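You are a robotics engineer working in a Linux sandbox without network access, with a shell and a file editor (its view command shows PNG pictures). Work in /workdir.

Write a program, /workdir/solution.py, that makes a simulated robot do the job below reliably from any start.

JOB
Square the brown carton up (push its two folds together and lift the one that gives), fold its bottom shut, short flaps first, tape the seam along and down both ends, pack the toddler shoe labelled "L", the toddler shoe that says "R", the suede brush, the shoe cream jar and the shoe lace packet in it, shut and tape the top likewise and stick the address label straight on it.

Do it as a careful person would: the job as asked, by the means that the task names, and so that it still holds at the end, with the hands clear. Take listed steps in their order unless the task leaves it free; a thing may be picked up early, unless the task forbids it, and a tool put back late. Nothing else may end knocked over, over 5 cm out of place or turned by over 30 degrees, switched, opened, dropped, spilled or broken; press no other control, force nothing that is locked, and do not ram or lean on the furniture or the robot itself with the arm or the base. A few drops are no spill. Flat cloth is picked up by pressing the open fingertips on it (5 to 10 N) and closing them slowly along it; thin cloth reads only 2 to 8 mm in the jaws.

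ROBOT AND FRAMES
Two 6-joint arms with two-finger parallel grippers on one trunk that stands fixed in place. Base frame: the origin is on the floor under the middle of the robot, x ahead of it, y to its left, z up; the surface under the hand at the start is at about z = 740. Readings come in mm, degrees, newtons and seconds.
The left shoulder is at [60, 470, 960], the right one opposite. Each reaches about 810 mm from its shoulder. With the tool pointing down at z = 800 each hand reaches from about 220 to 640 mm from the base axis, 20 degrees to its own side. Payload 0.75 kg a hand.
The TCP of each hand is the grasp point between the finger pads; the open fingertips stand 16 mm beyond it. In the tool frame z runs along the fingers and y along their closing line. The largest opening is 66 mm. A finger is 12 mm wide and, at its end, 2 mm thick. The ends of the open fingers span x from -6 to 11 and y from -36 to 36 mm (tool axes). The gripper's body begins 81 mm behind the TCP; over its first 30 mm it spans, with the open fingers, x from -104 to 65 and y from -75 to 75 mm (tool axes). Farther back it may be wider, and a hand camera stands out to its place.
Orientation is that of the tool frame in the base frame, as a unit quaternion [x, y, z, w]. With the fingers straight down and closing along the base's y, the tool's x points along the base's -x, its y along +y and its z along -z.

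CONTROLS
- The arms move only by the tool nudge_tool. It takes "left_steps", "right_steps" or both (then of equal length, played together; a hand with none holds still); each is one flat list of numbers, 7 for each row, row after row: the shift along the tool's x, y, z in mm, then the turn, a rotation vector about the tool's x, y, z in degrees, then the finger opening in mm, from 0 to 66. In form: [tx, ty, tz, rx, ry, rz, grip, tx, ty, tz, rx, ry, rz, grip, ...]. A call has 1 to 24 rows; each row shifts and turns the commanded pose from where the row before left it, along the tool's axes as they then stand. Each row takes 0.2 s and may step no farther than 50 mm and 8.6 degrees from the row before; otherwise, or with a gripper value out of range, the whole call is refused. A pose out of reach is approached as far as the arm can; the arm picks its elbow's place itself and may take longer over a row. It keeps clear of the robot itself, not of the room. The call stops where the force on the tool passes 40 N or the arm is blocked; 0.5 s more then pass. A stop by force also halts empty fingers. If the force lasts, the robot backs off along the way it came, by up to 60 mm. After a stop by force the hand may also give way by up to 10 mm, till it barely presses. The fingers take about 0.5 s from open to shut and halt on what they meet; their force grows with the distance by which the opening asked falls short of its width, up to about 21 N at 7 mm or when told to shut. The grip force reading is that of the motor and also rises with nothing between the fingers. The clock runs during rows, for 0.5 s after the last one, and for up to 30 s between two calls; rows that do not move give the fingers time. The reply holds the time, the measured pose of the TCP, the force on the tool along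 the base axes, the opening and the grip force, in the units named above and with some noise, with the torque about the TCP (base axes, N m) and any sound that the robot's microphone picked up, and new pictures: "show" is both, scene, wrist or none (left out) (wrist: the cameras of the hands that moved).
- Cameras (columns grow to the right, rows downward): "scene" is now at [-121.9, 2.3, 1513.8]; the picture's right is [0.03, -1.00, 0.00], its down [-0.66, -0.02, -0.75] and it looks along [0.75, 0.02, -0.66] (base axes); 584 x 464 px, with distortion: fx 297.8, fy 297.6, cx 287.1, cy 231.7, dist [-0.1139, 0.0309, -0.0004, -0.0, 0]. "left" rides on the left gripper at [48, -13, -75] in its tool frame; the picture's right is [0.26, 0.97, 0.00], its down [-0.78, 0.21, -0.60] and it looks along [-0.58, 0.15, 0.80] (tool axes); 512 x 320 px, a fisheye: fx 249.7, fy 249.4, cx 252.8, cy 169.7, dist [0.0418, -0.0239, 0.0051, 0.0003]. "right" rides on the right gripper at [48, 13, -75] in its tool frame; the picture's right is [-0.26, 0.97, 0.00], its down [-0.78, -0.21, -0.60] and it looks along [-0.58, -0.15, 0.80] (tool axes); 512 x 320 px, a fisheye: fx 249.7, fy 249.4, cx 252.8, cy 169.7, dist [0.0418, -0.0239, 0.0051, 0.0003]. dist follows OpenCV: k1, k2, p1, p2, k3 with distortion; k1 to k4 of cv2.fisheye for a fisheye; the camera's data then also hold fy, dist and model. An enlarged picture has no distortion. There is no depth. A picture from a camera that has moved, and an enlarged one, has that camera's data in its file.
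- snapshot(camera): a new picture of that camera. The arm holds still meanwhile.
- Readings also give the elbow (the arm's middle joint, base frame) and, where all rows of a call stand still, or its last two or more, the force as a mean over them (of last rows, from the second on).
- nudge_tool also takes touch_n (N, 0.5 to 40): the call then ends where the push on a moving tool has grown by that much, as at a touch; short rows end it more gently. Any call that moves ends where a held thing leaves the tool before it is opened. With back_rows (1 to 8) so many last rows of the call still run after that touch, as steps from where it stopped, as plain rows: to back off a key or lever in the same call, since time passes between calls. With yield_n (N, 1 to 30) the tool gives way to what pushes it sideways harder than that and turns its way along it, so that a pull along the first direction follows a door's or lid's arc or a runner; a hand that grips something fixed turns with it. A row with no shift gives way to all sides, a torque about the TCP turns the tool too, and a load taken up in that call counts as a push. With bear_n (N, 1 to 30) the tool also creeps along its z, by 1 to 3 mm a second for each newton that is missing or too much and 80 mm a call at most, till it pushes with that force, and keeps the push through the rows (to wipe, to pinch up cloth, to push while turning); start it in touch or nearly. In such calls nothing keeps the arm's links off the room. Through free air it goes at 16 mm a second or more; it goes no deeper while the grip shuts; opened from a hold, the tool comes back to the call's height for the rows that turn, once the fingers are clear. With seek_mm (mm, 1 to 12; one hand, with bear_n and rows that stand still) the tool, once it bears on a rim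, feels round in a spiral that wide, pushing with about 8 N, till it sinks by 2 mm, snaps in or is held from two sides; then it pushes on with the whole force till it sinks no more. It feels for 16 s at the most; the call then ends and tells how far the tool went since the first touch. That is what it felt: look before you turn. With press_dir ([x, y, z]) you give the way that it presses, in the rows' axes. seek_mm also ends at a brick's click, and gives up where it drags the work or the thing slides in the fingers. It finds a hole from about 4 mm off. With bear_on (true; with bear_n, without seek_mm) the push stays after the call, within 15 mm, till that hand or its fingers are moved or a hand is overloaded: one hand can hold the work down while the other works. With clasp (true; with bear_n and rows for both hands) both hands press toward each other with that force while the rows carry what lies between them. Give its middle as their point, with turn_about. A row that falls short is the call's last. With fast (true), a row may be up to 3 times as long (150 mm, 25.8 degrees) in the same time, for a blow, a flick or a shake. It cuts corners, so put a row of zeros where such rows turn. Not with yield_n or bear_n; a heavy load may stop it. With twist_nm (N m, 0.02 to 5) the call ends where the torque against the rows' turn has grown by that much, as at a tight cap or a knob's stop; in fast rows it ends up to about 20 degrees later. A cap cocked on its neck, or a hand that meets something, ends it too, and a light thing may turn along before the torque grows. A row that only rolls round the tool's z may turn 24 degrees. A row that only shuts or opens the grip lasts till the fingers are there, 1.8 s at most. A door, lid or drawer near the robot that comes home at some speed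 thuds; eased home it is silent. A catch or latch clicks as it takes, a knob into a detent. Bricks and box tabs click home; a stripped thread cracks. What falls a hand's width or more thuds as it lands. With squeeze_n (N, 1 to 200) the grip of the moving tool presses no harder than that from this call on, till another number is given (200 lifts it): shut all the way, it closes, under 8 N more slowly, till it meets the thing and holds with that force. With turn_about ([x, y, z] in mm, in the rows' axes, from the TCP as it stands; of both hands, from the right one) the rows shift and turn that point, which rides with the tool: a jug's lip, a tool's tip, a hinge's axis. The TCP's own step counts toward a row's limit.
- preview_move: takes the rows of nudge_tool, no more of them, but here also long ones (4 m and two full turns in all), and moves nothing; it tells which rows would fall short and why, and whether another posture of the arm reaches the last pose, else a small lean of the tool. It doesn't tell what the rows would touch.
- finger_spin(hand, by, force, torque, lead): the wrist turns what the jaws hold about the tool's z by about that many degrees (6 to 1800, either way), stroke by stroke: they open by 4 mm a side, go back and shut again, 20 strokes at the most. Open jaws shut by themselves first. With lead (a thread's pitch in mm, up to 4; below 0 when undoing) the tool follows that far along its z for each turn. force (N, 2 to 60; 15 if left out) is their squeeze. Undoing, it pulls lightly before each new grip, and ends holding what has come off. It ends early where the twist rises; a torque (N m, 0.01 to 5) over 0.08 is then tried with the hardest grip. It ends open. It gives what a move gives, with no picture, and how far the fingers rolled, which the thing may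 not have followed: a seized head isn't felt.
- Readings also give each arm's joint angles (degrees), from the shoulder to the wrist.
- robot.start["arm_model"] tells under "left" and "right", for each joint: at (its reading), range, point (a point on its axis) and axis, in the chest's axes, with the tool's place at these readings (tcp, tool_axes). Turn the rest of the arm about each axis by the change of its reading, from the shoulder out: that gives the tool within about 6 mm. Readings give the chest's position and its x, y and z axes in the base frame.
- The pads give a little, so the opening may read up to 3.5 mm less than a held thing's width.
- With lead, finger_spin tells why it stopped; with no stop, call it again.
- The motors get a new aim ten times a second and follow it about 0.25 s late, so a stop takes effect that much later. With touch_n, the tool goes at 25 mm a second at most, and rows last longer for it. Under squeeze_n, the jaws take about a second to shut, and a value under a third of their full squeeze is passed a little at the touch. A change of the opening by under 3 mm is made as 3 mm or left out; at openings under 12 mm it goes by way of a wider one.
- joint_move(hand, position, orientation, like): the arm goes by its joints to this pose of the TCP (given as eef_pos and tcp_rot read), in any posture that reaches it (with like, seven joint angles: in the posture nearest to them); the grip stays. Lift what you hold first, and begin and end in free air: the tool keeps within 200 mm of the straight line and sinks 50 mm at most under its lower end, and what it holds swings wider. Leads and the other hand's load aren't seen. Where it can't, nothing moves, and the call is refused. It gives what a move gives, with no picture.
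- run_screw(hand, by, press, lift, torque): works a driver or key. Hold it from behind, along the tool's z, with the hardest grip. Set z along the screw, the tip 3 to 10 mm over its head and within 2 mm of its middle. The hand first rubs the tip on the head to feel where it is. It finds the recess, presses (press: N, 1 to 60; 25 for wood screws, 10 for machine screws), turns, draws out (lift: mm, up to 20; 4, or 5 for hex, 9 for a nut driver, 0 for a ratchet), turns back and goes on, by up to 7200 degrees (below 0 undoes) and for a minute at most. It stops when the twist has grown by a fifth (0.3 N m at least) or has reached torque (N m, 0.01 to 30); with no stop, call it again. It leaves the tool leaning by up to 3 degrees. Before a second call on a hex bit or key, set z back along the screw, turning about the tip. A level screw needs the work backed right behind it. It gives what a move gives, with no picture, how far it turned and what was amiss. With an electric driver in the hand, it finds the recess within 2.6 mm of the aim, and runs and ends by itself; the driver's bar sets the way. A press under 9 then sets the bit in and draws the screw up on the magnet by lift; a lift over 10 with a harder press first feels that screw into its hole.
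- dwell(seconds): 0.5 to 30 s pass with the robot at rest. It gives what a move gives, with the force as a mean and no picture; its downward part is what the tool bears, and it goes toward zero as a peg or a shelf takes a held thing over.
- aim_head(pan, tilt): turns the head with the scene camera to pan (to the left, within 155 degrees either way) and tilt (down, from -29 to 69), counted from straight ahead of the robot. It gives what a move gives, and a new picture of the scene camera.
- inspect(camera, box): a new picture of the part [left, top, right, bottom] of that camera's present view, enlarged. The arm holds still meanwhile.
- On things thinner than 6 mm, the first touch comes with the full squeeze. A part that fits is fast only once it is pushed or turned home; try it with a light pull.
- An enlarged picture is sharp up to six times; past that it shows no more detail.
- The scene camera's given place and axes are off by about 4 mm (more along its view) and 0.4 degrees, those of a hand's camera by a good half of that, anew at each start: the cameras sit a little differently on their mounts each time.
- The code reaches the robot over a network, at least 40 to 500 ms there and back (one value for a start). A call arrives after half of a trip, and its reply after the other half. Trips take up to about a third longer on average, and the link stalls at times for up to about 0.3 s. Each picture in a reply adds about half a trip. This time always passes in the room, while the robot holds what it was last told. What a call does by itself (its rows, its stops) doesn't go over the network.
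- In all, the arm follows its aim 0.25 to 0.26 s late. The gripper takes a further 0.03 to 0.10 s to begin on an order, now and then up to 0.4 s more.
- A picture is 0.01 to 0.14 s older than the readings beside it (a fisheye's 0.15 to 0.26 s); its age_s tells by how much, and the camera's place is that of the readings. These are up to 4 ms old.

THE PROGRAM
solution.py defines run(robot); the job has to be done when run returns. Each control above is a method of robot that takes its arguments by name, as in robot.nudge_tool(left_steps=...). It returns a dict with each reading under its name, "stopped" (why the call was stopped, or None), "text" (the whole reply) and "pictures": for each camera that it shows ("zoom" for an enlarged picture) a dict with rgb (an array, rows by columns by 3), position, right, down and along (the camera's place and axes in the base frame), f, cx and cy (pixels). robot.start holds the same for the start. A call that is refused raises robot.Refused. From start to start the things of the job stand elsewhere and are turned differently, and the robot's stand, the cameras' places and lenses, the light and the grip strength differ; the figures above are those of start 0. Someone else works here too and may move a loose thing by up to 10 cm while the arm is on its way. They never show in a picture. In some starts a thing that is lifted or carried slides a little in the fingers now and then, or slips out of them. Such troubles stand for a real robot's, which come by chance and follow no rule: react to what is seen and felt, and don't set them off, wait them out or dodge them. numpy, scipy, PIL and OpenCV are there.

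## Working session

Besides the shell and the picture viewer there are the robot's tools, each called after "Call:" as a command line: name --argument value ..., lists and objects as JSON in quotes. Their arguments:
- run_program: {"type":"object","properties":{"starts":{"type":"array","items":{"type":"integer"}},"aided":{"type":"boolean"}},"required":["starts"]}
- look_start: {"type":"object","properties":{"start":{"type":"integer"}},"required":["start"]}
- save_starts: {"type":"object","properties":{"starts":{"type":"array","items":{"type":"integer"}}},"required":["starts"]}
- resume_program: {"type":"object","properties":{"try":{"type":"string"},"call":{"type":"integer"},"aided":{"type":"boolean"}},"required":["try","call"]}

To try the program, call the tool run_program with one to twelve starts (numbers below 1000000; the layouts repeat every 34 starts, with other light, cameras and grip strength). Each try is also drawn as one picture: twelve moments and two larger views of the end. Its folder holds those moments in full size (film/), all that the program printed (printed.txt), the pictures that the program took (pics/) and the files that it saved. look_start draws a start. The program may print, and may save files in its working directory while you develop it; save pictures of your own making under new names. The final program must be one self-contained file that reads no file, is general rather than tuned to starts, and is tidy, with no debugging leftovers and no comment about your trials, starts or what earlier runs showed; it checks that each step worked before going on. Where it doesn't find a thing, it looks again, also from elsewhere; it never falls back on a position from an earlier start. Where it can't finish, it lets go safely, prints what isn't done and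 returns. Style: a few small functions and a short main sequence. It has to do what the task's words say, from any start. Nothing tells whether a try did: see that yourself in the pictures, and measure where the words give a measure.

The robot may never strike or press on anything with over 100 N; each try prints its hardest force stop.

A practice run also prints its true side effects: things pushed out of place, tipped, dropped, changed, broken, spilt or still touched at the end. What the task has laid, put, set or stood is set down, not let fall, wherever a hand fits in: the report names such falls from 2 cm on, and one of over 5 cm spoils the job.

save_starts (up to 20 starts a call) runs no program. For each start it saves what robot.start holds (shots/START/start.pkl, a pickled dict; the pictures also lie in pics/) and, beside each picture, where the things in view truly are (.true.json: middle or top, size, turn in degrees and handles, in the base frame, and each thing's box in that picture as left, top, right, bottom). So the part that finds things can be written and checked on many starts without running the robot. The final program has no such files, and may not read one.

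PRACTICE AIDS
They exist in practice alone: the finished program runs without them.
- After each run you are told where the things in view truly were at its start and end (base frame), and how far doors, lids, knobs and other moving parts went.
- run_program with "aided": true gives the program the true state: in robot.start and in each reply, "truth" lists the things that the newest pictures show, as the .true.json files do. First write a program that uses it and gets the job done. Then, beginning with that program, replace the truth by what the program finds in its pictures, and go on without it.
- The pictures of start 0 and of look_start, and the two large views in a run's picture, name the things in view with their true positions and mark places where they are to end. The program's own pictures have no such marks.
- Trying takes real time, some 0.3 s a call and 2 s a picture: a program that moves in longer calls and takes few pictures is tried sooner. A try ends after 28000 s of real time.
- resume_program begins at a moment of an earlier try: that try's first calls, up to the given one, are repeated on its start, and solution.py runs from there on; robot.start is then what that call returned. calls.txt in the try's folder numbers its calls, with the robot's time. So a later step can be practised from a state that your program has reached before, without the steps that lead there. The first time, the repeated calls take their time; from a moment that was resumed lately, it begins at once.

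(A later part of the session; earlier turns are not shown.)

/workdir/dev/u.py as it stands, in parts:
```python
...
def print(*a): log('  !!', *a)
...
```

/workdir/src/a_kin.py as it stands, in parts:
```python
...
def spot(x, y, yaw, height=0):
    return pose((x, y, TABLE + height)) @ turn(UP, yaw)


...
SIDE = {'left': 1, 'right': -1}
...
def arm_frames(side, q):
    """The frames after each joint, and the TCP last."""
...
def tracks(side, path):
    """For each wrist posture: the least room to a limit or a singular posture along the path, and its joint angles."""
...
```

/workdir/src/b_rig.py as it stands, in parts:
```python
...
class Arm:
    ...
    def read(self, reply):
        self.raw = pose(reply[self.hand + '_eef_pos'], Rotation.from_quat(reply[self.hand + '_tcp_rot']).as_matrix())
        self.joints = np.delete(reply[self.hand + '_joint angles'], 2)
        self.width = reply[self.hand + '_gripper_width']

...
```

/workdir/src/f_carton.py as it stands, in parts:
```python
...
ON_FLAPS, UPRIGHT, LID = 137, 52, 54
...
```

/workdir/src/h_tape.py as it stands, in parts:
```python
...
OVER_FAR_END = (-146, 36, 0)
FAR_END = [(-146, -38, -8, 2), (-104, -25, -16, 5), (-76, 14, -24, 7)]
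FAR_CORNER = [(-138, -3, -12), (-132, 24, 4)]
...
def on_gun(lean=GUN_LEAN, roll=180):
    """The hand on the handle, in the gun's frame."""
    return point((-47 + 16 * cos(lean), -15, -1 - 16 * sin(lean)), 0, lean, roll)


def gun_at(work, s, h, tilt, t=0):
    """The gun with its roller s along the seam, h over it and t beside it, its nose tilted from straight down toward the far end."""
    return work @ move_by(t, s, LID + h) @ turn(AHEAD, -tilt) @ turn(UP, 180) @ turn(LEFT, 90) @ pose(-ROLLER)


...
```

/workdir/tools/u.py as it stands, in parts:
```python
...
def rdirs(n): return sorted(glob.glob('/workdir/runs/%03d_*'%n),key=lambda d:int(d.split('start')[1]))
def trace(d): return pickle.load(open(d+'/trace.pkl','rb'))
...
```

View /workdir/v/a.png

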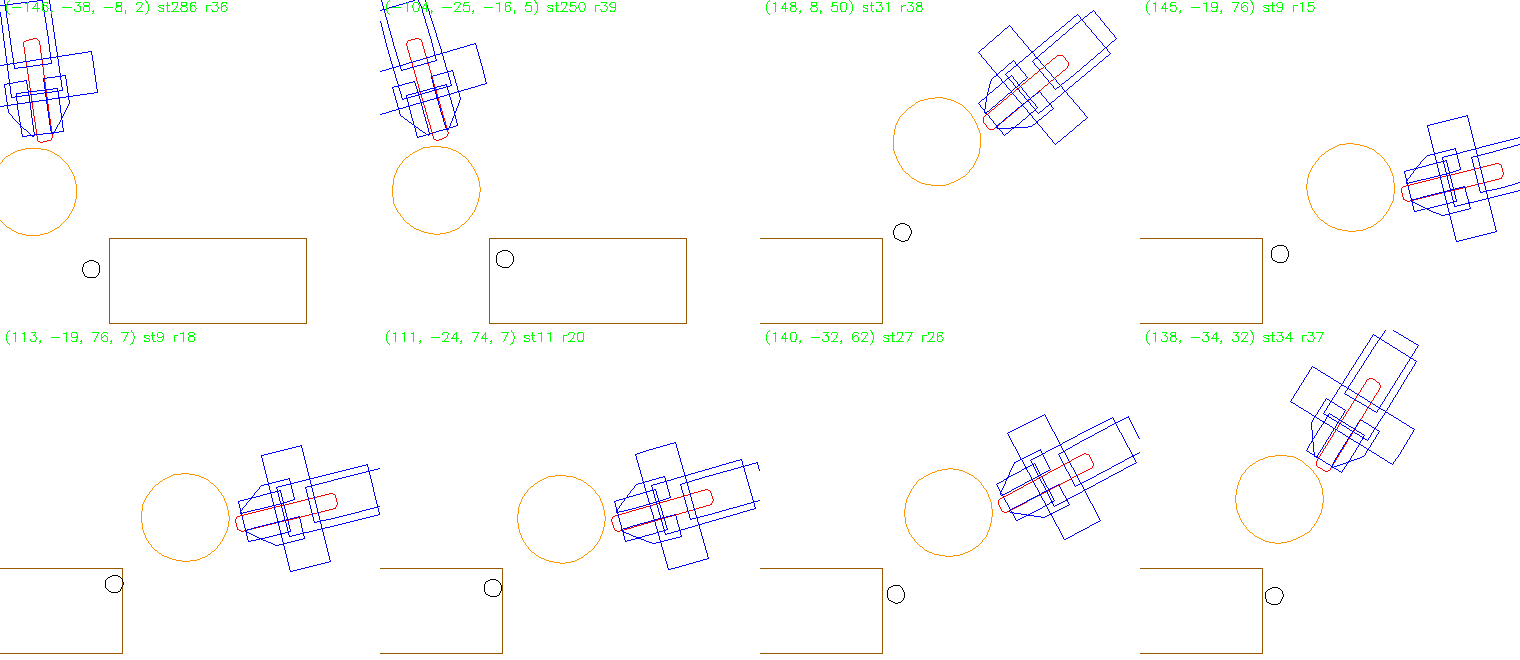

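```bash
cd /workdir && cat dev/tp.py dev/x7.py; for s in 51 61 70 40 99; do echo -- $s; grep -E "~|== (shut|tape)" runs/083_start$s/log.txt | cut -c1-170; done
```

```text
# ---- where the roller truly is
def true_gun(g):
    t = [t for t in fresh() if t['name'] == 'red tape gun']
    if not t: return None
    t = t[0]; H = g.right.tcp @ inv(on_gun()); c, h = at(inv(H), t['centre']), at(inv(H), t['handles'][0])
    d = c - h; pitch = -np.degrees(np.arctan2(d[2], d[0])); yaw = np.degrees(np.arcsin(d[1] / size(d))) - 10.2
    return H @ pose(c) @ turn(LEFT, pitch) @ turn(UP, yaw), np.r_[c, pitch, yaw]
def true_work(g, work):
    t = truth('brown carton', True)
    if t: TW[0] = spot(*t[0]['centre'][:2], yaw_of(work) + wrap(t[0]['yaw'] + 90 - yaw_of(work), 180), work[2, 3] - TABLE) @ move_by(86.7, 85 * sin(g.carton.shear))
    return work if TW[0] is None else TW[0]
TW = [None]
def tell(g, work, key=''):
    g.snap('right'); g.robot.trace[-1].update(tag='rolling', guess=work); r = true_gun(g); W = true_work(g, work)
    if r is None: log('    ', key, 'unseen', g.heard); return
    L = inv(W) @ r[0]
    log('    ', key, 'roller', at(L, ROLLER) - (0, 0, LID), 'blade', (at(L, (129.5, -27.5, 0)) - (0, 0, LID))[1:], 'axis', np.degrees(L[1:3, 2]), 'tilt %.0f' % np.degrees(np.arctan2(-L[1, 0], -L[2, 0])), 'hand', r[1], 'w', g.right.width, 'W', (inv(work) @ W)[:2, 3], g.heard)
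UNTIL = 'tape1'
BLADE = vec(129.5, -27.5, 0)
def roll(rig, work, keys, speed=40, force=0, f=roll):
    for key in keys:
        rig.heard = ''; f(rig, work, [key], speed, force); tell(rig, work, key)
CUT = [(140, -44, 64), (138, -44, 48), (138, -44, 32), (132, -44, 32), (126, -44, 32), (126, -44, 22), (120, -44, 22), (140, -44, 22), (165, -10, 25), (150, 60, 15), (60, 70, 10)]
def attempt(rig, what, step):
    step(rig); return True
-- 51
== shut1 call 157 t 273.9 real 314 cpu 15
   ~ 
   ~ [0 -3 -3 0] |  | r(24) |  | [3 -2 -5 1] |  | rrr | rrrr |  | [1 0 -4 0] |  | r |  | S | [2 0 -4 0]
   ~ tints 43 1
   ~ tints 51 56
-- 61
== shut1 call 193 t 326.6 real 386 cpu 19
   ~ 
   ~ [1 0 -1 0] |  | r(24) |  | [3 1 -1 1] |  | rrr | rrr | r | [3 3 -1 0] |  | r |  | S | [4 3 0 0]
   ~ tints 61 0
   ~ tints 55 56
   ~ 
   ~ [0 0 -1 0] |  | r(24) |  | [3 0 -2 1] |  | rrr | rrr |  | [3 2 -2 0] |  | r | r | S | [4 2 -1 0]
   ~ tints 59 58
   ~ tints 53 53
   ~ tints 57 56 56 55 54 53 55 55 54 53 52 53 51
== tape1 call 320 t 578.6 real 698 cpu 26
== shut2 call 510 t 872.1 real 1083 cpu 43
   ~ [1 0 -1 0] |  | r(24) |  | [4 1 -1 0] |  | rrr | rrr |  | [3 3 -1 0] |  | r |  | S | [4 3 0 0]
   ~ tints 71 4
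   ~ tints 50 52
   ~ [1 1 0 0] |  | r(24) |  | [4 3 -1 1] |  | rrr | rrr |  | [4 5 -1 0] |  | r |  | S | [5 4 0 0]
   ~ tints 65 64
   ~ tints 48 48
   ~ tints 58 60 59 56 58 54 57 56 53 53 53 51 53
== tape2 call 620 t 1094.9 real 1526 cpu 49
   ~ 
-- 70
== shut1 call 157 t 300.3 real 346 cpu 16
   ~ [1 0 -1 1] |  | r(24) |  | [6 -1 -6 1] |  | rrr | rrrr |  | [3 2 -3 0] |  | r |  | S | [3 3 -2 0]
   ~ tints 42 0
   ~ tints 44 47
   ~ [0 -2 -1 1] |  | r(24) |  | [4 -4 -6 1] |  | rrr | rrr |  | [2 0 -4 0] |  | r |  | S | [3 0 -4 0]
   ~ tints 40 1
   ~ tints 47 51
   ~ [2 -25 -11 0] | [0 -21 -8 0]
   ~ [1 1 0 1] |  | r(24) |  | [5 0 -4 1] |  | rrr | rrrr |  | [3 3 -3 0] |  | r |  | S | [4 3 -2 0]
   ~ tints 39 36
   ~ tints 47 52
   ~ tints 44 42 40 38 33 31 29 25 20 13 7 3 5
== tape1 call 341 t 721.4 real 880 cpu 27
== shut2 call 534 t 1062.9 real 1372 cpu 44
   ~ [2 0 -1 1] |  | rr(24) |  | [5 -1 -6 0] |  | rr | rrr |  | [4 1 -2 0] |  | r |  | S | [10 2 1 0]
   ~ tints 41 37
   ~ tints 64 64
   ~ tints 54 52 51 48 45 39 37 34 28 24 13 5 4
== tape2 call 575 t 1164.0 real 1559 cpu 47
-- 40
== shut1 call 141 t 278.5 real 325 cpu 16
   ~ 
   ~ [1 -1 0 0] |  | r(25) |  | [5 0 -3 1] |  | rrr | rrr |  | [4 0 -4 0] |  | r |  | S | [4 0 -3 0]
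   ~ tints 63 60
   ~ tints 55 55
   ~ tints 59 54 54 55 53 51 53 52 49 48 48 47 48
== tape1 call 193 t 400.4 real 488 cpu 18
== shut2 call 420 t 804.8 real 912 cpu 41
   ~ [0 -1 0 0] |  | r(24) | r | [3 0 -1 1] |  | rrr | rrr |  | [3 0 -2 0] |  | r |  | S | [3 0 -2 0]
   ~ tints 69 64
   ~ tints 58 59
   ~ tints 58 57 57 56 54 54 54 55 54 52 51 50 51
== tape2 call 463 t 906.5 real 1118 cpu 43
-- 99
== shut1 call 155 t 263.8 real 313 cpu 16
   ~ [0 -1 -2 0] |  | r(24) |  | [3 -1 -6 1] |  | rrr | rrrr |  | [1 0 -5 0] |  | r |  | S | [2 0 -6 0]
   ~ tints 43 41
   ~ tints 54 59
   ~ tints 53 45 41 34 27 21 16 7 4 9 16 20 23
== tape1 call 201 t 362.3 real 430 cpu 18
== shut2 call 390 t 664.2 real 729 cpu 36
   ~ [2 -3 -4 0] |  | rr(24) |  | [4 0 -3 2] |  | rrr | rrr |  | [2 0 -4 0] |  | r |  | S | [3 0 -4 0]
   ~ tints 50 47
   ~ tints 65 62
   ~ tints 53 49 42 34 28 20 14 6 6 9 16 21 21
== tape2 call 433 t 761.0 real 897 cpu 38
```

```bash
cd /workdir && sed -n '/== shut1/,$p' runs/083_start51/log.txt | cut -c1-200 | head -60; python3 tools/tv.py 83 51 236 256 | cut -c1-220
```

```text
== shut1 call 157 t 273.9 real 314 cpu 15
  !n ['look_closely'] gun (587 -208 -1) moved 21 err [0.2 3.9 0.9]
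   > shift_gun (587 -208 -1) (462 -243 7)
   ~ 
  !n ['shift_gun'] gun (462 -243 7) moved 130 err [ 0.9 -0.7 -0.1]
   n ['look_closely'] gun (460 -240 7) moved 3 err [0.1 2.3 0.3]
   ~ [0 -3 -3 0] |  | r(24) |  | [3 -2 -5 1] |  | rrr | rrrr |  | [1 0 -4 0] |  | r |  | S | [2 0 -4 0]
  !f ['confirm_flaps', 'confirm'] a 0.62 (395 -11 67) moved 13 err [0.3 4.5 0.7] [47 85 47 85] sh -3.3
  !f ['confirm_flaps', 'confirm'] a 0.85 (395 -11 67) moved 13 err [0.4 4.7 0.8] [90 90 90 90] sh -3.2
   ~ tints 43 1
   ~ tints 51 56
  !! Trouble while trying to tape the bottom: a part of the seam is without tape
   f ['_run_code', 'look_at_carton'] a 0.84 (395 -11 67) moved 0 err [0.5 4.4 0.8] [90 90 90 90] sh -3.2
   f ['fold_left_long', 'unmoved'] a 0.87 (396 -11 67) moved 0 err [0.5 3.6 0.8] [90 90 90 90] sh -2.9
   f ['confirm_flaps', 'confirm'] a 0.81 (395 -11 67) moved 0 err [-0.4  4.5  0.9] [90 90 90 90] sh -3.2
   f ['confirm_flaps', 'confirm'] a 0.81 (395 -11 67) moved 0 err [-0.4  4.5  0.9] [90 90 90 90] sh -3.2
   n ['look_closely'] gun (460 -237 8) moved 2 err [-0.1  2.1  0.6]
   #246 STOP ['roll_tape', 'dev_roll', 'roll', 'move'] stopped in row 6 (right hand): the force on the tool passed its limit at 40 N (the readings are from after the stop); the commanded pose is now t
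   #247 STOP ['put_gun', 'dev_roll', 'roll', 'move'] stopped in row 4 (right hand): the force on the tool passed its limit at 40 N (the readings are from after the stop); the commanded pose is now the
   #248 STOP ['put_gun', 'dev_roll', 'roll', 'move'] stopped in row 4 (right hand): the force on the tool passed its limit at 40 N (the readings are from after the stop); the commanded pose is now the
   #249 STOP ['put_gun', 'dev_roll', 'roll', 'move'] stopped in row 4 (right hand): the force on the tool passed its limit at 40 N (the readings are from after the stop); the commanded pose is now the
  !! Trouble while trying to tape the bottom: stopped in row 6 (right hand): the force on the tool passed its limit at 40 N (the readings are from after the stop); the commanded pose is now the measur
  !f ['_run_code', 'look_at_carton'] a 0.49 (321 30 67) moved 85 err [0.  1.3 0.4] [47 85 47 85] sh -2.7
   > carry
  !f ['carry', 'unmoved'] a 0.46 (320 30 68) moved 1 err [-0.5  3.2  0.5] [47 85 47 85] sh -3.2
   f ['in_reach', 'look_at_carton'] a 0.61 (381 -10 64) moved 6 err [0.3 2.5 0.1] [47 85 47 85] sh -3.2
   f ['fold_left_long', 'unmoved'] a 0.63 (381 -10 64) moved 0 err [0.1 2.7 0.1] [47 85 47 85] sh -3.3
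  !f ['confirm_flaps', 'confirm'] a 0.56 (379 -13 64) moved 2 err [-0.4  3.4  0.3] [47 85 47 85] sh -3.3
   f ['confirm_flaps', 'confirm'] a 0.71 (379 -12 64) moved 2 err [-0.1  3.5  0.4] [90 90 90 90] sh -3.4
  !! Trouble while trying to tape the bottom: the gun is not where it was
   f ['_run_code', 'look_at_carton'] a 0.70 (379 -13 64) moved 0 err [0.3 3.4 0.3] [90 90 90 90] sh -3.3
   n ['take_stock'] label (563 -376 8) moved 0 err [-1.7  0.4  0. ]
   n ['take_stock'] label (569 -374 9) moved 7 err [5.1 1.7 0.8]
   n ['take_stock'] label (565 -375 9) moved 4 err [0.5 1.4 0.5]
   n ['take_stock'] label (565 -373 8) moved 2 err [ 1.4  3.5 -0.1]
   n ['take_stock'] label (566 -376 8) moved 2 err [1.2 0.7 0.4]
  !! Trouble while trying to tape the bottom: not to be found: gun
   f ['_run_code', 'look_at_carton'] a 0.70 (379 -13 64) moved 0 err [-0.   4.5  1.3] [90 90 90 90] sh -3.3
   n ['take_stock'] label (563 -376 8) moved 3 err [-1.8  0.4  0.1]
   n ['take_stock'] label (570 -374 8) moved 7 err [5.4 2.1 0.4]
   n ['take_stock'] label (565 -375 8) moved 4 err [0.5 1.5 0.5]
   n ['take_stock'] label (565 -373 8) moved 2 err [1.3 3.4 0. ]
   n ['take_stock'] label (566 -376 8) moved 2 err [1.4 0.7 0.2]
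  !! Trouble while trying to tape the bottom: not to be found: gun
GAVE UP tape1
== end call 318 t 578.1 real 676 cpu 26
236 nudge e_gun/grasp_gun/settle |l [353 1 922] off [3 -3 13] F [-3 4 11] q3 96 q5 54 |r [386 -262 810] off [0 1 0] F [-6 -4 4] q3 134 q5 19   
237 nudge eam/take_gun/grasp_gun |r [416 -259 768] off [0 1 0] F [-5 -3 5] q3 128 q5 18   
238 nudge ake_gun/grasp_gun/jaws   
239 nudge seam/take_gun/lift_gun |r [423 -257 917] off [0 -2 -3] F [-10 -5 -3] q3 76 q5 93   
240 nudge seam/take_gun/lift_gun |r [563 -82 1156] off [-1 2 0] F [-16 -9 -11] q3 38 q5 64   
241 nudge /check_hold/dev_f/snap Fb=90 Kb=90 Lb=90 Lw=88 Rb=90 [360, -91, 876] y-24 t90  
242 nudge oll_tape/dev_roll/roll |r [586 -92 1076] off [1 -1 -2] F [4 1 0] q3 51 q5 58   
243 nudge _seam/roll_tape/settle   
244 nudge _seam/roll_tape/settle   
245 nudge oll_tape/dev_roll/roll |r [568 -79 1104] off [12 -11 -1] F [-14 -10 -11] q3 39 q5 68  rip 
246 nudge oll_tape/dev_roll/roll |l [353 1 922] off [1 -5 13] F [-1 1 1] q3 96 q5 54 |r [536 -73 1147] off [49 -15 -77] F [-15 -7 -9] q3 44 q5 62  snap stopped in row 6 (right hand): the force on the tool passed its limi
247 nudge put_gun/dev_roll/roll |l [354 -2 935] off [0 0 1] F [0 1 0] q3 95 q5 54 |r [530 -70 1194] off [ 52 -12 -135] F [1 0 -1] q3 47 q5 60   stopped in row 4 (right hand): the force on the tool passed its limit at 40 
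248 nudge put_gun/dev_roll/roll |l [354 -3 935] off [0 0 0] F [1 1 0] q3 95 q5 54 |r [530 -70 1194] off [ 51 -10 -147] F [-3 0 -3] q3 49 q5 58   stopped in row 4 (right hand): the force on the tool passed its limit at 40
249 nudge put_gun/dev_roll/roll |l [354 -3 935] off [0 0 0] F [0 1 0] q3 95 q5 54 |r [530 -70 1194] off [ 47 -8 -161] F [-6 -2 -5] q3 52 q5 56   stopped in row 4 (right hand): the force on the tool passed its limit at 40
250 nudge attempt/withdraw |l [363 37 981] off [-1 -1 12] F [7 -6 -3] q3 99 q5 58 |r [577 -78 1033] off [0 0 0] F [-3 -1 -3] q3 52 q5 56   
251 nudge attempt/withdraw |l [363 37 1031] off [-2 1 12] F [0 -1 -4] q3 96 q5 59   
252 joint withdraw/park/go/swing |l [297 490 1075] off [-1 -1 1] F [8 0 3] q3 116 q5 83   
253 nudge attempt/withdraw/jaws |r [578 -78 1032] off [-1 -1 16] F [3 1 -4] q3 52 q5 56   
254 joint withdraw/park/go/swing |r [297 -490 1075] off [0 1 2] F [7 0 4] q3 114 q5 85   
255 inspe k_at_carton/dev_f/zoom Kb=90 [285, -48, 874] y-23 t89  
256 joint dev_g/carry/go/swing |l [380 172 1006] off [0 1 -1] F [-8 3 0] q3 102 q5 84   
```

```bash
cd /workdir && cat > /tmp/q.py <<'E'
exec(open('/workdir/tools/u.py').read())
for W in (spot(375,-10,62,ON_FLAPS),spot(395,-12,66,ON_FLAPS),spot(385,-25,62,ON_FLAPS)):
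    print([(k[:3],int(max(tracks(-1,[gun_at(W,*k)@on_gun()]),key=lambda t:t[0])[1][0][2])) if tracks(-1,[gun_at(W,*k)@on_gun()]) else None for k in [OVER_FAR_END,(-146,10,0),(-146,70,10)]+FAR_END+FAR_CORNER+[(-106,19,11),(0,70,10),(0,40,15),(60,70,10),(160,70,15),(160,45,25)]])
E
python3 /tmp/q.py; python3 - <<'E'
exec(open('/workdir/tools/u.py').read())
import re
# q3 at false stops and the least q3 passed without one, run 083
for d in rdirs(83):
    T=trace(d); m=[(round(np.delete(e['r']['right_joint angles'],2)[2]),e['at'][-3:]) for e in T if 'right_joint angles' in e['r'] and not e['r'].get('stopped')]
    m2=[(round(np.delete(e['r']['left_joint angles'],2)[2]),e['at'][-3:]) for e in T if 'right_joint angles' in e['r'] and not e['r'].get('stopped')]
    print(d[-7:],min(m),min(m2))
E
```

```text
[((-146, 36, 0), 58), ((-146, 10, 0), 64), ((-146, 70, 10), 58), ((-146, -38, -8), 66), ((-104, -25, -16), 66), ((-76, 14, -24), 59), ((-138, -3, -12), 58), ((-132, 24, 4), 67), ((-106, 19, 11), 76), ((0, 70, 10), 71), ((0, 40, 15), 79), ((60, 70, 10), 72), ((160, 70, 15), 65), ((160, 45, 25), 68)]
[((-146, 36, 0), 42), ((-146, 10, 0), 50), ((-146, 70, 10), 45), ((-146, -38, -8), 50), ((-104, -25, -16), 50), ((-76, 14, -24), 40), ((-138, -3, -12), 38), ((-132, 24, 4), 55), ((-106, 19, 11), 69), ((0, 70, 10), 68), ((0, 40, 15), 77), ((60, 70, 10), 71), ((160, 70, 15), 70), ((160, 45, 25), 74)]
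[((-146, 36, 0), 57), ((-146, 10, 0), 64), ((-146, 70, 10), 58), ((-146, -38, -8), 65), ((-104, -25, -16), 65), ((-76, 14, -24), 58), ((-138, -3, -12), 57), ((-132, 24, 4), 67), ((-106, 19, 11), 77), ((0, 70, 10), 73), ((0, 40, 15), 81), ((60, 70, 10), 74), ((160, 70, 15), 69), ((160, 45, 25), 72)]
start40 (55, ['dev_roll', 'roll', 'move']) (37, ['fold_first_long', 'fold_right_long', 'move'])
start44 (56, ['dev_roll', 'roll', 'move']) (32, ['set_down', 'settle', 'move'])
start51 (19, ['park', 'go', 'swing']) (36, ['fold_first_long', 'fold_right_long', 'move'])
start52 (67, ['park', 'go', 'swing']) (45, ['take_over', 'go', 'swing'])
start61 (27, ['park', 'go', 'swing']) (50, ['attempt', 'withdraw', 'move'])
start63 (44, ['park', 'go', 'swing']) (92, ['survey_flat', 'go', 'swing'])
start70 (48, ['park', 'go', 'swing']) (39, ['fold_right_long', 'settle', 'move'])
start99 (36, ['park', 'go', 'swing']) (39, ['fold_first_long', 'fold_right_long', 'move'])
```

```bash
cd /workdir && cut -c1-210 runs/083_start52/log.txt | grep -v "^   n" | head -50; cat tools/ds.py
```

```text
  !f ['_run_code', 'survey'] a 0.93 (441 9 -11) moved 97 err 
   f ['survey', 'look_at_carton'] a 0.94 (440 8 -11) moved 1 err [-2.8  0.6 -0.1]
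   f ['survey', 'unmoved'] a 0.94 (443 5 -11) moved 0 err [ 1.1 -1.7 -0.4]
== survey call 35 t 57.4 real 66 cpu 5
   f ['lift_fold', 'unmoved'] a 0.88 (443 5 -11) moved 0 err [ 1.2 -1.6 -0.4]
     T square Fb=0 Kb=0 Kw=91 Lb=0 Lw=89 Rb=-0 [445, 15, 742] y-101 t0 inside[401, 23, 828] y-101 tNone
== square call 45 t 81.2 real 95 cpu 8
   f ['true_up', 'look_at_carton'] a 0.82 (445 14 -11) moved 9 err [ 0.9  3.3 -0.1] [0 0 0 0] sh -2.4
  !f ['true_up', 'look_at_carton'] a 0.83 (446 17 -11) moved 3 err [ 1.3  6.1 -0.1] [0 0 0 0] sh -2.3
   f ['true_up', 'look_at_carton'] a 0.83 (446 16 -11) moved 0 err [ 0.9 -1.7 -0. ] [0 0 0 0] sh 2.5
  !f ['confirm_flaps', 'confirm'] a 0.75 (468 0 -22) moved 28 err [ 2.4 -1.  -0.3] [0 0 0 0] sh 1.2
  !f ['confirm_flaps', 'confirm'] a 0.82 (468 0 -22) moved 27 err [ 2.1 -0.9 -0.2] [ 0 50  0  0] sh 1.1
== near call 60 t 105.5 real 129 cpu 10
   f ['true_up', 'look_at_carton'] a 0.80 (467 -3 -22) moved 3 err [ 2.3 -1.2 -0.4] [ 0 50  0  0] sh -0.8
   f ['confirm_flaps', 'confirm'] a 0.80 (468 -1 -22) moved 1 err [ 1.9 -1.6 -0.1] [ 0 50  0  0] sh 0.2
   f ['confirm_flaps', 'confirm'] a 0.85 (467 -2 -22) moved 1 err [ 1.6 -1.7 -0. ] [ 0 50  0 50] sh 0.1
     T far Kb=-2 Kw=94 Lb=34 Lw=86 Rb=50 Rw=86 [468, 6, 742] y-112 t0 inside[427, 22, 829] y-112 tNone
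== far call 79 t 140.5 real 178 cpu 11
   f ['stand_bottom_up', 'look_at_carton'] a 0.82 (465 -2 -22) moved 2 err [ 0.9 -1.6  0. ] [ 0 50  0 50] sh -4.7
   f ['stand_up', 'unmoved'] a 0.78 (465 -2 -22) moved 0 err [ 1.1 -1.7  0. ] [ 0 50  0 50] sh -4.6
  !f ['upend', 'confirm'] a 0.20 (419 18 -4) moved 51 err [128.2 -35.5 -65. ] [ 0 50  0 50] sh 0.1
  !f ['upend', 'confirm'] a 0.38 (356 -10 68) moved 18 err [-14.9   7.9   7.1] [ 0 50  0 50] sh -1.9
  !! Trouble while trying to stand the carton bottom up: the carton does not stand
  !f ['_run_code', 'look_at_carton'] a 0.26 (405 16 6) moved 63 err [119.5 -23.2 -54.6] [ 0 50  0 50] sh -0.8
  !! Trouble while trying to stand the carton bottom up: the carton is not to be seen as it should be
  !f ['_run_code', 'look_at_carton'] a 0.25 (405 16 7) moved 63 err [119.5 -23.  -54.4] [ 0 50  0 50] sh -0.8
  !! Trouble while trying to stand the carton bottom up: the carton is not to be seen as it should be
  !f ['_run_code', 'look_at_carton'] a 0.27 (405 16 6) moved 63 err [119.5 -23.2 -54.5] [ 0 50  0 50] sh -0.8
  !! Trouble while trying to stand the carton bottom up: the carton is not to be seen as it should be
  !f ['_run_code', 'look_at_carton'] a 0.26 (405 16 7) moved 63 err [119.7 -23.2 -54.4] [ 0 50  0 50] sh -0.8
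  !! Trouble while trying to stand the carton bottom up: the carton is not to be seen as it should be
GAVE UP stand
== end call 115 t 189.0 real 229 cpu 14
"""tagged zooms with their truth"""
exec(open('/workdir/tools/u.py').read())
def view_of(e,cam,f):
    v=load(f); hm,arms=e['rig']
    if cam in SIDE:
        a=object.__new__(Arm); a.side=SIDE[cam]; a.zero,a.shift,a.mount,j,w=arms[cam]
        v.pose=a.error(j)@v.pose@a.mount; hide_fingers(v,a.side,w); return v
    v.pose=v.pose@hm
    for h,(z,s,m,j,w) in arms.items():
        for frame,half in arm_boxes(SIDE[h],j+z,w): v.hide(at(frame,shell(-half-4,half+4,999)))
    return v
def tagged(runs,tags):
    for r in runs:
        for d in rdirs(r):
            if not os.path.exists(d+'/trace.pkl'): continue
            for e,c,f in shots(d):
                if e.get('tag') in tags and 'rig' in e: yield os.path.basename(d).replace('start',''),e,view_of(e,c,f)
def carton_truth(e):
    T={t['name'][13:]:t for t in e['r'].get('truth',[]) if t['name'].startswith('brown carton')}
    return T
EXPECT={'held':(flaps(),flaps()),'left short':(flaps(near=50),flaps()),'held2':(flaps(near=50),flaps()),'both shorts':(flaps(near=50,far=50),flaps()),'stood':(flaps(near=50,far=50),flaps()),
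 'sunk':(flaps(near=68,far=75),None),'right long':(flaps(48,88,0,86),None),'shut':(SHUT,None),'taped':(SHUT,None),'flipped':(flaps(),SHUT),'packing':(flaps(),SHUT),'packed':(flaps(),SHUT),'labelled':(SHUT,SHUT)}
def true_state(e):
    """(level place, attitude, shear, upper, lower) or None"""
    T=carton_truth(e); g=e['guess']; tag=e['tag']
    if '' not in T: return None
    a=(T.get('left wall') or T.get('right wall') or {}).get('now') or 180-T.get('back wall',{}).get('now',92.3)
    now=lambda n:T.get(n+' flap',{}).get('now',np.nan); t=T['']
    if tag in ('held','left short','held2','both shorts'):
        return spot(*t['centre'][:2],t['yaw']+90),LYING,a-90,flaps(now('front bottom'),now('left bottom'),now('back bottom'),now('right bottom')),flaps()
    h=g[2,3]-TABLE; yaw=yaw_of(g)+wrap(t['yaw']+90-yaw_of(g),180); W=spot(*t['centre'][:2],yaw)@move_by(86.7)
    if h>100: return W,move_by(z=h),a-90,flaps(now('front bottom'),now('left bottom'),now('back bottom'),now('right bottom')),flaps()
    return W,move_by(z=h),90-a,flaps(now('front top'),now('right top'),now('back top'),now('left top')),SHUT
```

```bash
cd /workdir && cut -c1-210 runs/083_start63/log.txt | head -60; grep -h "T far\|T stand" runs/08[23]*/log.txt | sed -e 's/ inside\[[^]]*\] y[-0-9]* tNone//' | cut -c1-150
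```

```text
  !f ['_run_code', 'survey'] a 0.86 (429 203 5) moved 98 err 
   f ['survey', 'look_at_carton'] a 0.88 (428 202 5) moved 1 err [3.4 1.9 0.2]
   f ['survey', 'unmoved'] a 0.88 (425 202 5) moved 0 err [0.9 2.1 0.1]
   n ['take_stock'] shoe (351 482 -13) new err [ 3.5  1.6 -2.4]
   n ['take_stock'] other shoe (584 267 96) new err [3.3 1.4 1.8]
   n ['take_stock'] brush (488 430 143) new err [-1.1 -4.6  2.7]
   n ['take_stock'] jar (410 588 0) new err [-0.2 -7.   0. ]
   n ['take_stock'] packet (603 453 153) new err [-2.5 -3.6 -0.8]
   n ['take_stock'] gun (435 -150 0) new err 
   n ['take_stock'] label (393 -376 -26) new err [-1.1  0.9  0.2]
== survey call 40 t 57.3 real 64 cpu 5
   > slide_flat (425 202 5) (400 212 0)
   f ['slide_flat', 'unmoved'] a 0.77 (425 202 5) moved 0 err [0.9 2.1 0.1]
  !f ['square_up', 'look_at_carton'] a 0.85 (406 209 0) moved 20 err [ 1.1  2.2 -0.2]
   f ['lift_fold', 'unmoved'] a 0.89 (406 209 0) moved 0 err [ 1.1  2.2 -0.2]
  !! Trouble while trying to square the carton up: the folds do not give
  !f ['_run_code', 'look_at_carton'] a 0.92 (403 194 1) moved 15 err [ 1.4  1.3 -0.5]
   > slide_flat (403 194 1) (400 214 0)
   f ['slide_flat', 'unmoved'] a 0.83 (403 194 1) moved 0 err [ 1.5  1.5 -0.5]
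  !f ['square_up', 'look_at_carton'] a 0.86 (406 209 -1) moved 15 err [ 1.   1.8 -0.1]
   f ['lift_fold', 'unmoved'] a 0.89 (406 209 -1) moved 0 err [ 1.   1.8 -0.1]
  !! Trouble while trying to square the carton up: the folds do not give
  !f ['_run_code', 'look_at_carton'] a 0.91 (402 193 1) moved 17 err [ 1.5  2.  -0.2]
   > slide_flat (402 193 1) (400 213 0)
   f ['slide_flat', 'unmoved'] a 0.83 (402 193 1) moved 0 err [ 1.7  2.1 -0.2]
  !f ['square_up', 'look_at_carton'] a 0.86 (405 208 -1) moved 16 err [1.3 2.  0.3]
   f ['lift_fold', 'unmoved'] a 0.89 (405 208 -1) moved 0 err [1.2 2.  0.3]
   #111 STOP ['attempt', 'square_up', 'lift_fold', 'move'] stopped in row 10 (right hand): the arm was blocked; the commanded pose is now the measured one
  !! Trouble while trying to square the carton up: stopped in row 10 (right hand): the arm was blocked; the commanded pose is now the measured one
  !f ['_run_code', 'look_at_carton'] a 0.87 (399 273 0) moved 65 err [ 5.4  2.7 -1.3]
   > slide_flat (399 273 0) (400 233 0)
   f ['slide_flat', 'unmoved'] a 0.79 (396 275 1) moved 3 err [ 3.   4.5 -0.2]
  !f ['square_up', 'look_at_carton'] a 0.87 (395 236 0) moved 37 err [ 1.8  2.3 -0.6]
   f ['lift_fold', 'unmoved'] a 0.89 (395 236 0) moved 0 err [ 1.7  2.3 -0.6]
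   #132 STOP ['attempt', 'square_up', 'lift_fold', 'move'] stopped in row 10 (right hand): the arm was blocked; the commanded pose is now the measured one
  !! Trouble while trying to square the carton up: stopped in row 10 (right hand): the arm was blocked; the commanded pose is now the measured one
  !f ['_run_code', 'look_at_carton'] a 0.86 (389 299 1) moved 63 err [ 6.8  3.  -1.3]
   > slide_flat (389 299 1) (400 239 0)
  !f ['slide_flat', 'unmoved'] a 0.80 (400 294 -2) moved 11 err [17.5 -2.2 -3.8]
  !f ['square_up', 'look_at_carton'] a 0.87 (395 245 0) moved 53 err [ 2.1  1.6 -0.5]
   f ['lift_fold', 'unmoved'] a 0.88 (395 245 0) moved 0 err [ 2.   1.7 -0.5]
  !! Trouble while trying to square the carton up: the folds do not give
GAVE UP square
== end call 166 t 267.4 real 307 cpu 37
     T far Kb=-2 Kw=94 Lb=40 Lw=86 Rb=51 Rw=86 [485, 94, 742] y-106 t0
     T stand Fb=-1 Kb=-2 Kw=94 Lb=40 Lw=86 Rb=51 [330, -82, 876] y-28 t90
     T far Kb=-0 Kw=93 Lb=51 Lw=87 Rb=50 Rw=87 [444, 90, 742] y-90 t0
     T stand Fb=-2 Kb=-1 Kw=94 Lb=51 Lw=86 Rb=50 [335, -90, 876] y-28 t90
     T far Kb=-1 Kw=94 Lb=46 Lw=86 Rb=41 Rw=86 [510, 190, 742] y-82 t1
     T stand Fb=-2 Kb=-2 Kw=95 Lb=46 Lw=85 Rb=41 [333, -83, 876] y-28 t90
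     T far Kb=-1 Kw=94 Lb=50 Lw=86 Rb=50 Rw=86 [393, 23, 742] y-91 t0
     T stand Fb=-2 Kb=-1 Kw=94 Lb=50 Lw=86 Rb=50 [321, -82, 876] y-33 t90
     T far Kb=-1 Kw=94 Lb=51 Lw=86 Rb=50 Rw=86 [393, 24, 742] y-92 t0
     T stand Fb=-2 Kb=-1 Kw=94 Lb=51 Lw=86 Rb=50 [321, -81, 876] y-32 t90
     T far Kb=-1 Kw=93 Lb=50 Lw=87 Rb=50 Rw=87 [446, 6, 742] y-91 t0
     T stand Fb=-2 Kb=-2 Kw=94 Lb=50 Lw=86 Rb=50 Rw=86 [323, -79, 876] y-29 t90
     T far Kb=-1 Kw=94 Lb=50 Lw=86 Rb=37 Rw=86 [505, 201, 742] y-79 t0
     T stand Fb=-2 Kb=-1 Kw=94 Lb=50 Lw=86 Rb=37 [336, -85, 876] y-28 t90
     T far Kb=-2 Kw=94 Lb=34 Lw=86 Rb=50 Rw=86 [468, 6, 742] y-112 t0
     T far Kb=-1 Kw=94 Lb=50 Lw=86 Rb=36 Rw=86 [430, 169, 742] y-68 t1
     T stand Fb=-2 Kb=-1 Kw=95 Lb=49 Lw=85 Rb=36 Rw=85 [327, -66, 876] y-28 t90
     T far Kb=-1 Kw=94 Lb=51 Lw=86 Rb=51 Rw=86 [406, 62, 742] y-84 t0
     T stand Fb=-2 Kb=-2 Kw=94 Lb=50 Lw=86 Rb=51 [327, -80, 876] y-29 t90
     T far Kb=-1 Kw=94 Lb=50 Lt=1 Lw=86 Rb=47 Rw=86 [435, 117, 742] y-94 t1
     T stand Fb=-2 Kb=-2 Kw=94 Lb=50 Lw=86 Rb=47 Rw=86 [329, -83, 876] y-28 t90
```

```bash
cd /workdir && python3 tools/tv.py 83 63 52 66 | cut -c1-200; python3 tools/tv.py 83 63 106 112 | cut -c1-200; echo; python3 tools/tv.py 83 52 38 46 | cut -c1-200; grep -c "do not give" runs/08[0-3]*/log.txt | grep -v ":0"; grep -l "== square" runs/08[0-3]*/log.txt | wc -l
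```

```text
52 nudge re_up/lift_fold/settle |l [396 340 769] off [-1 1 -2] F [-1 0 4] q3 122 q5 37 |r [395 -63 788] off [-1 -1 -3] F [-3 -2 3] q3 86 q5 43   
53 nudge re_up/lift_fold/settle   
54 nudge pt/square_up/lift_fold |l [396 340 751] off [-1 1 4] F [-17 9 26] q3 122 q5 36 |r [395 -63 773] off [-1 -2 -3] F [-5 -6 3] q3 86 q5 41   
55 nudge re_up/lift_fold/settle   
56 nudge re_up/lift_fold/settle   
57 nudge pt/square_up/lift_fold |l [391 324 758] off [0 -1 0] F [-2 1 -4] q3 121 q5 36 |r [387 -26 785] off [1 2 2] F [-2 -4 -2] q3 82 q5 41   
58 nudge pt/square_up/lift_fold |l [395 336 756] off [3 -3 2] F [4 -2 -4] q3 121 q5 35 |r [389 -25 854] off [-1 1 0] F [8 9 -3] q3 90 q5 33   
59 nudge pt/square_up/lift_fold |l [396 340 755] off [4 -2 2] F [6 -1 -3] q3 121 q5 35 |r [395 -63 773] off [1 2 0] F [8 9 -4] q3 86 q5 41   
60 nudge attempt/withdraw |l [399 357 829] off [-2 -2 0] F [-1 0 -7] q3 121 q5 45   
61 nudge attempt/withdraw |l [399 357 879] off [1 0 2] F [-2 0 -6] q3 119 q5 53   
62 joint withdraw/park/go/swing |l [297 490 1075] off [-1 -1 1] F [0 -1 -5] q3 115 q5 85   
63 nudge attempt/withdraw |r [395 -74 847] off [0 -1 0] F [6 6 -4] q3 87 q5 50   
64 nudge attempt/withdraw |r [395 -74 897] off [0 -1 0] F [-1 -1 -6] q3 83 q5 57   
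65 joint withdraw/park/go/swing |r [297 -490 1075] off [-1 0 2] F [6 0 3] q3 114 q5 83   
66 inspe k_at_carton/dev_f/zoom Lw=2 [402, 193, 742] y-88 t0  
106 nudge pt/square_up/lift_fold |l [396 340 769] off [1 1 0] F [3 0 2] q3 121 q5 37 |r [391 -63 788] off [1 0 1] F [1 3 3] q3 86 q5 43   
107 nudge re_up/lift_fold/settle   
108 nudge re_up/lift_fold/settle   
109 nudge pt/square_up/lift_fold |l [396 340 751] off [-1 -1 4] F [-11 5 20] q3 121 q5 36 |r [391 -63 773] off [0 0 -1] F [1 0 3] q3 87 q5 41   
110 nudge pt/square_up/lift_fold |l [389 317 760] off [7 22 -3] F [-3 31 0] q3 121 q5 36 |r [381 -17 790] off [16 -31 -13] F [-8 -37 0] q3 83 q5 41   
111 nudge pt/square_up/lift_fold |l [395 336 756] off [2 2 2] F [0 0 0] q3 121 q5 36 |r [386 -25 854] off [ 0 -28 -81] F [-4 -6 1] q3 90 q5 35   stopped in row 10 (right hand): the arm was blocked; th
112 nudge attempt/withdraw |l [397 357 830] off [0 -2 4] F [-2 0 -6] q3 121 q5 47 |r [385 -54 774] off [0 -1 -1] F [2 2 0] q3 90 q5 35   

38 inspe old/unmoved/dev_f/zoom Lw=2 [443, 7, 742] y-101 t0  
39 nudge pt/square_up/lift_fold |l [460 136 769] off [-1 0 1] F [3 0 2] q3 84 q5 49 |r [380 -260 788] off [1 0 0] F [2 2 2] q3 119 q5 33   
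40 nudge pt/square_up/lift_fold |l [460 136 751] off [-2 1 2] F [-10 7 10] q3 84 q5 47 |r [380 -260 773] off [0 0 -1] F [1 1 3] q3 120 q5 30   
41 nudge pt/square_up/lift_fold |l [445 109 760] off [14 25 -7] F [-4 22 -1] q3 84 q5 47 |r [386 -230 781] off [ 0 -16 -7] F [-5 -20 0] q3 117 q5 30   
42 nudge pt/square_up/lift_fold |l [456 129 755] off [6 8 -1] F [4 4 -1] q3 83 q5 47 |r [383 -223 853] off [0 -5 -1] F [6 0 -1] q3 123 q5 26   
43 nudge pt/square_up/lift_fold |l [460 140 781] off [0 2 -2] F [9 -4 -7] q3 89 q5 52 |r [405 -87 931] off [5 -1 12] F [-3 -8 11] q3 101 q5 30   
44 nudge pt/square_up/lift_fold |r [400 -96 905] off [10 10 38] F [6 4 32] q3 101 q5 29   
45 nudge pt/square_up/lift_fold |l [475 210 901] off [0 -1 -1] F [-1 -1 -5] q3 89 q5 67   
46 inspe k_at_carton/dev_f/zoom Lw=89 [445, 15, 742] y-101 t0  
runs/082_start12/log.txt:1
runs/083_start61/log.txt:2
runs/083_start63/log.txt:3
11
```

View /workdir/runs/083_start63/film.png

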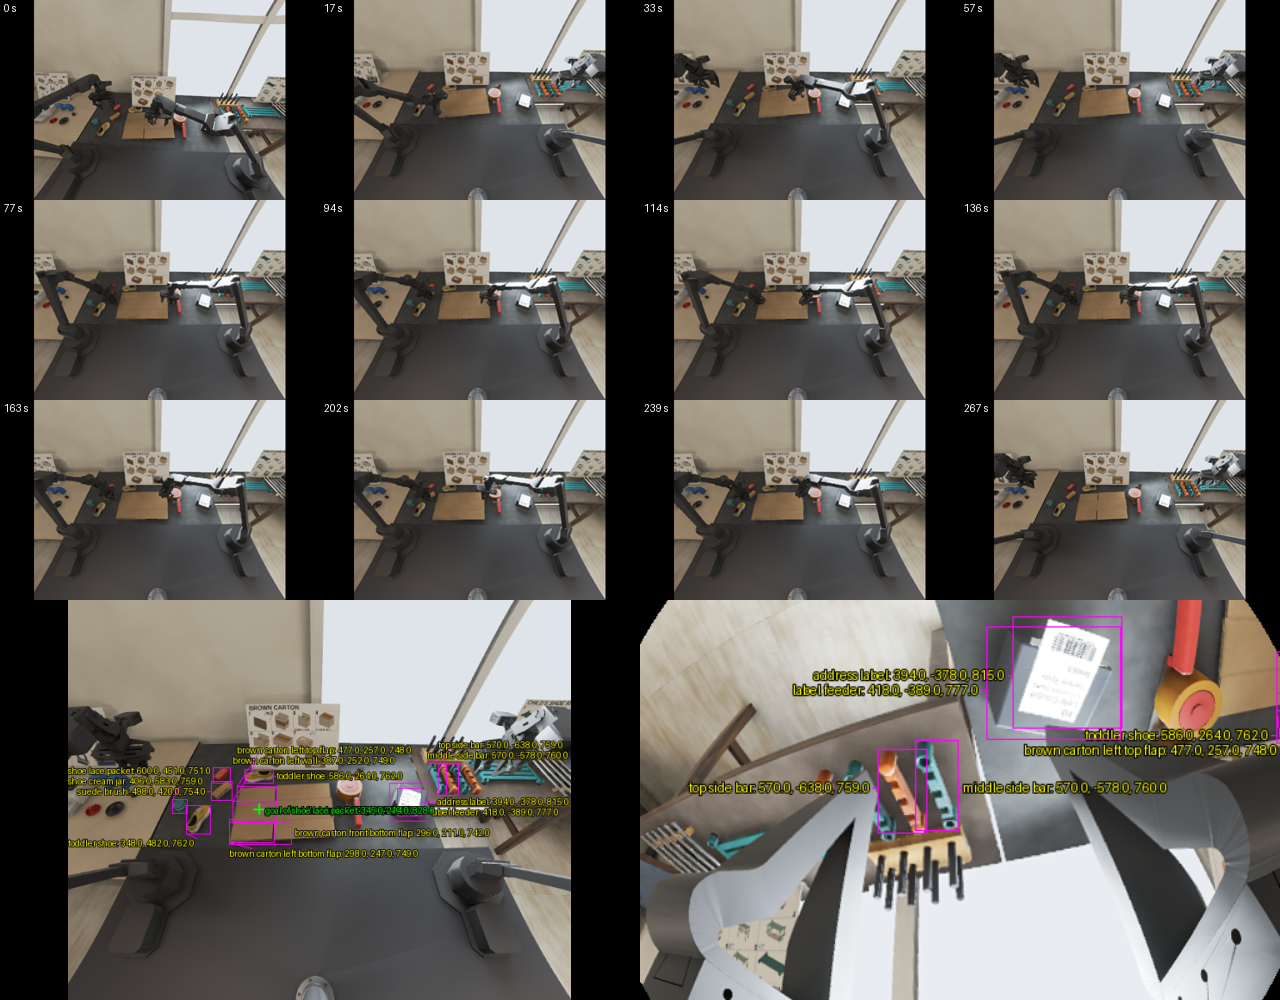

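```bash
cd /workdir && cat > /tmp/q.py <<'E'
exec(open('/workdir/tools/u.py').read())
for r in (82,83):
  for d in rdirs(r):
    if not os.path.exists(d+'/trace.pkl'): continue
    T=trace(d); seq=[]
    for e in T:
        if e['at'][-2:]==['lift_fold','move']: seq.append(e)
        elif 'lift_fold' not in e['at'] and seq:
            def off(e,h):
                q=np.delete(e['r'][h+'_joint angles'],2); return (arm_frames(SIDE[h],q)[-1]-arm_frames(SIDE[h],e['q'][h])[-1])[:3,3].round().astype(int)
            if len(seq)>3: print(d[-11:],len(seq),'y',int(seq[1]['aim']['right'][1,3]),'tab',off(seq[1],'left')[2],'sq',off(seq[2],'left'),off(seq[2],'right'),'F',int(seq[2]['r']['left_contact_force'][1]),int(seq[2]['r']['right_contact_force'][1]),'up',off(seq[3],'left'),off(seq[3],'right'),'z',int(seq[2]['aim']['right'][2,3]+off(seq[2],'right')[2]),'OK' if len(seq)>5 else 'FAIL')
            seq=[]
E
python3 /tmp/q.py; grep -n "9.5\|right_fold" -r dev/j*.py dev/s*.py 2>/dev/null | head
```

```text
/082_start0 7 y -175 tab 2 sq [ 9 24 -5] [  5 -20  -8] F 19 -21 up [3 8 0] [ 1 -7 -5] z 775 OK
/082_start6 7 y -248 tab 4 sq [ 8 19 -6] [  3 -16  -6] F 22 -24 up [ 3  6 -1] [ 5 -6  0] z 773 OK
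082_start12 5 y -172 tab 4 sq [3 0 1] [4 2 3] F 0 -2 up [ 1 -1  2] [2 0 2] z 784 FAIL
082_start12 7 y -190 tab 4 sq [ 8 21 -4] [ 11 -29 -11] F 18 -24 up [1 6 0] [ 5 -8 -1] z 771 OK
082_start17 7 y -103 tab 3 sq [ 4 19 -3] [ 20 -33  -7] F 18 -24 up [4 8 2] [  7 -10  -3] z 775 OK
083_start40 7 y -249 tab 4 sq [ 8 17 -7] [  3 -17  -6] F 23 -23 up [4 4 0] [ 4 -7  1] z 773 OK
083_start44 7 y -272 tab 5 sq [10 20 -7] [  8 -20  -4] F 21 -22 up [ 3  7 -2] [ 4 -8 -1] z 774 OK
083_start51 7 y -104 tab 3 sq [ 7 19 -3] [ 23 -34  -7] F 19 -23 up [6 7 1] [  8 -11  -2] z 775 OK
083_start52 7 y -260 tab 2 sq [14 25 -7] [  0 -16  -7] F 22 -20 up [ 6  8 -1] [ 0 -5 -1] z 774 OK
083_start61 5 y -108 tab 3 sq [-1 12 -5] [ 21 -31 -10] F 18 -19 up [ 1  6 -1] [ 15 -17  -1] z 770 FAIL
083_start61 5 y -105 tab 3 sq [1 1 0] [6 1 3] F 1 0 up [4 0 3] [2 1 3] z 785 FAIL
083_start61 7 y -129 tab 3 sq [-1 16 -7] [ 34 -43  -7] F 25 -30 up [4 4 0] [ 9 -9  1] z 775 OK
083_start63 5 y -63 tab 4 sq [ 0 -1  0] [1 2 2] F 0 -3 up [ 3 -3  2] [-1  1  0] z 787 FAIL
083_start63 5 y -62 tab 4 sq [1 1 1] [3 1 1] F 0 -1 up [1 0 2] [ 1  1 -1] z 788 FAIL
083_start63 4 y -63 tab 4 sq [ 7 22 -3] [ 16 -31 -13] F 30 -37 up [2 2 2] [  0 -28 -81] z 777 FAIL
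083_start63 4 y -36 tab 4 sq [ 7 26 -3] [ 20 -36 -16] F 30 -34 up [2 3 2] [  5 -28 -82] z 777 FAIL
083_start63 5 y -27 tab 4 sq [-2  1  0] [1 2 1] F 0 3 up [1 1 1] [0 2 0] z 797 FAIL
083_start70 7 y -217 tab 4 sq [ 3 15 -7] [  9 -19  -6] F 21 -21 up [ 1  4 -1] [ 3 -6 -1] z 773 OK
083_start99 7 y -167 tab 5 sq [ 7 22 -4] [  9 -19  -5] F 23 -23 up [5 8 1] [ 3 -7 -3] z 777 OK
```

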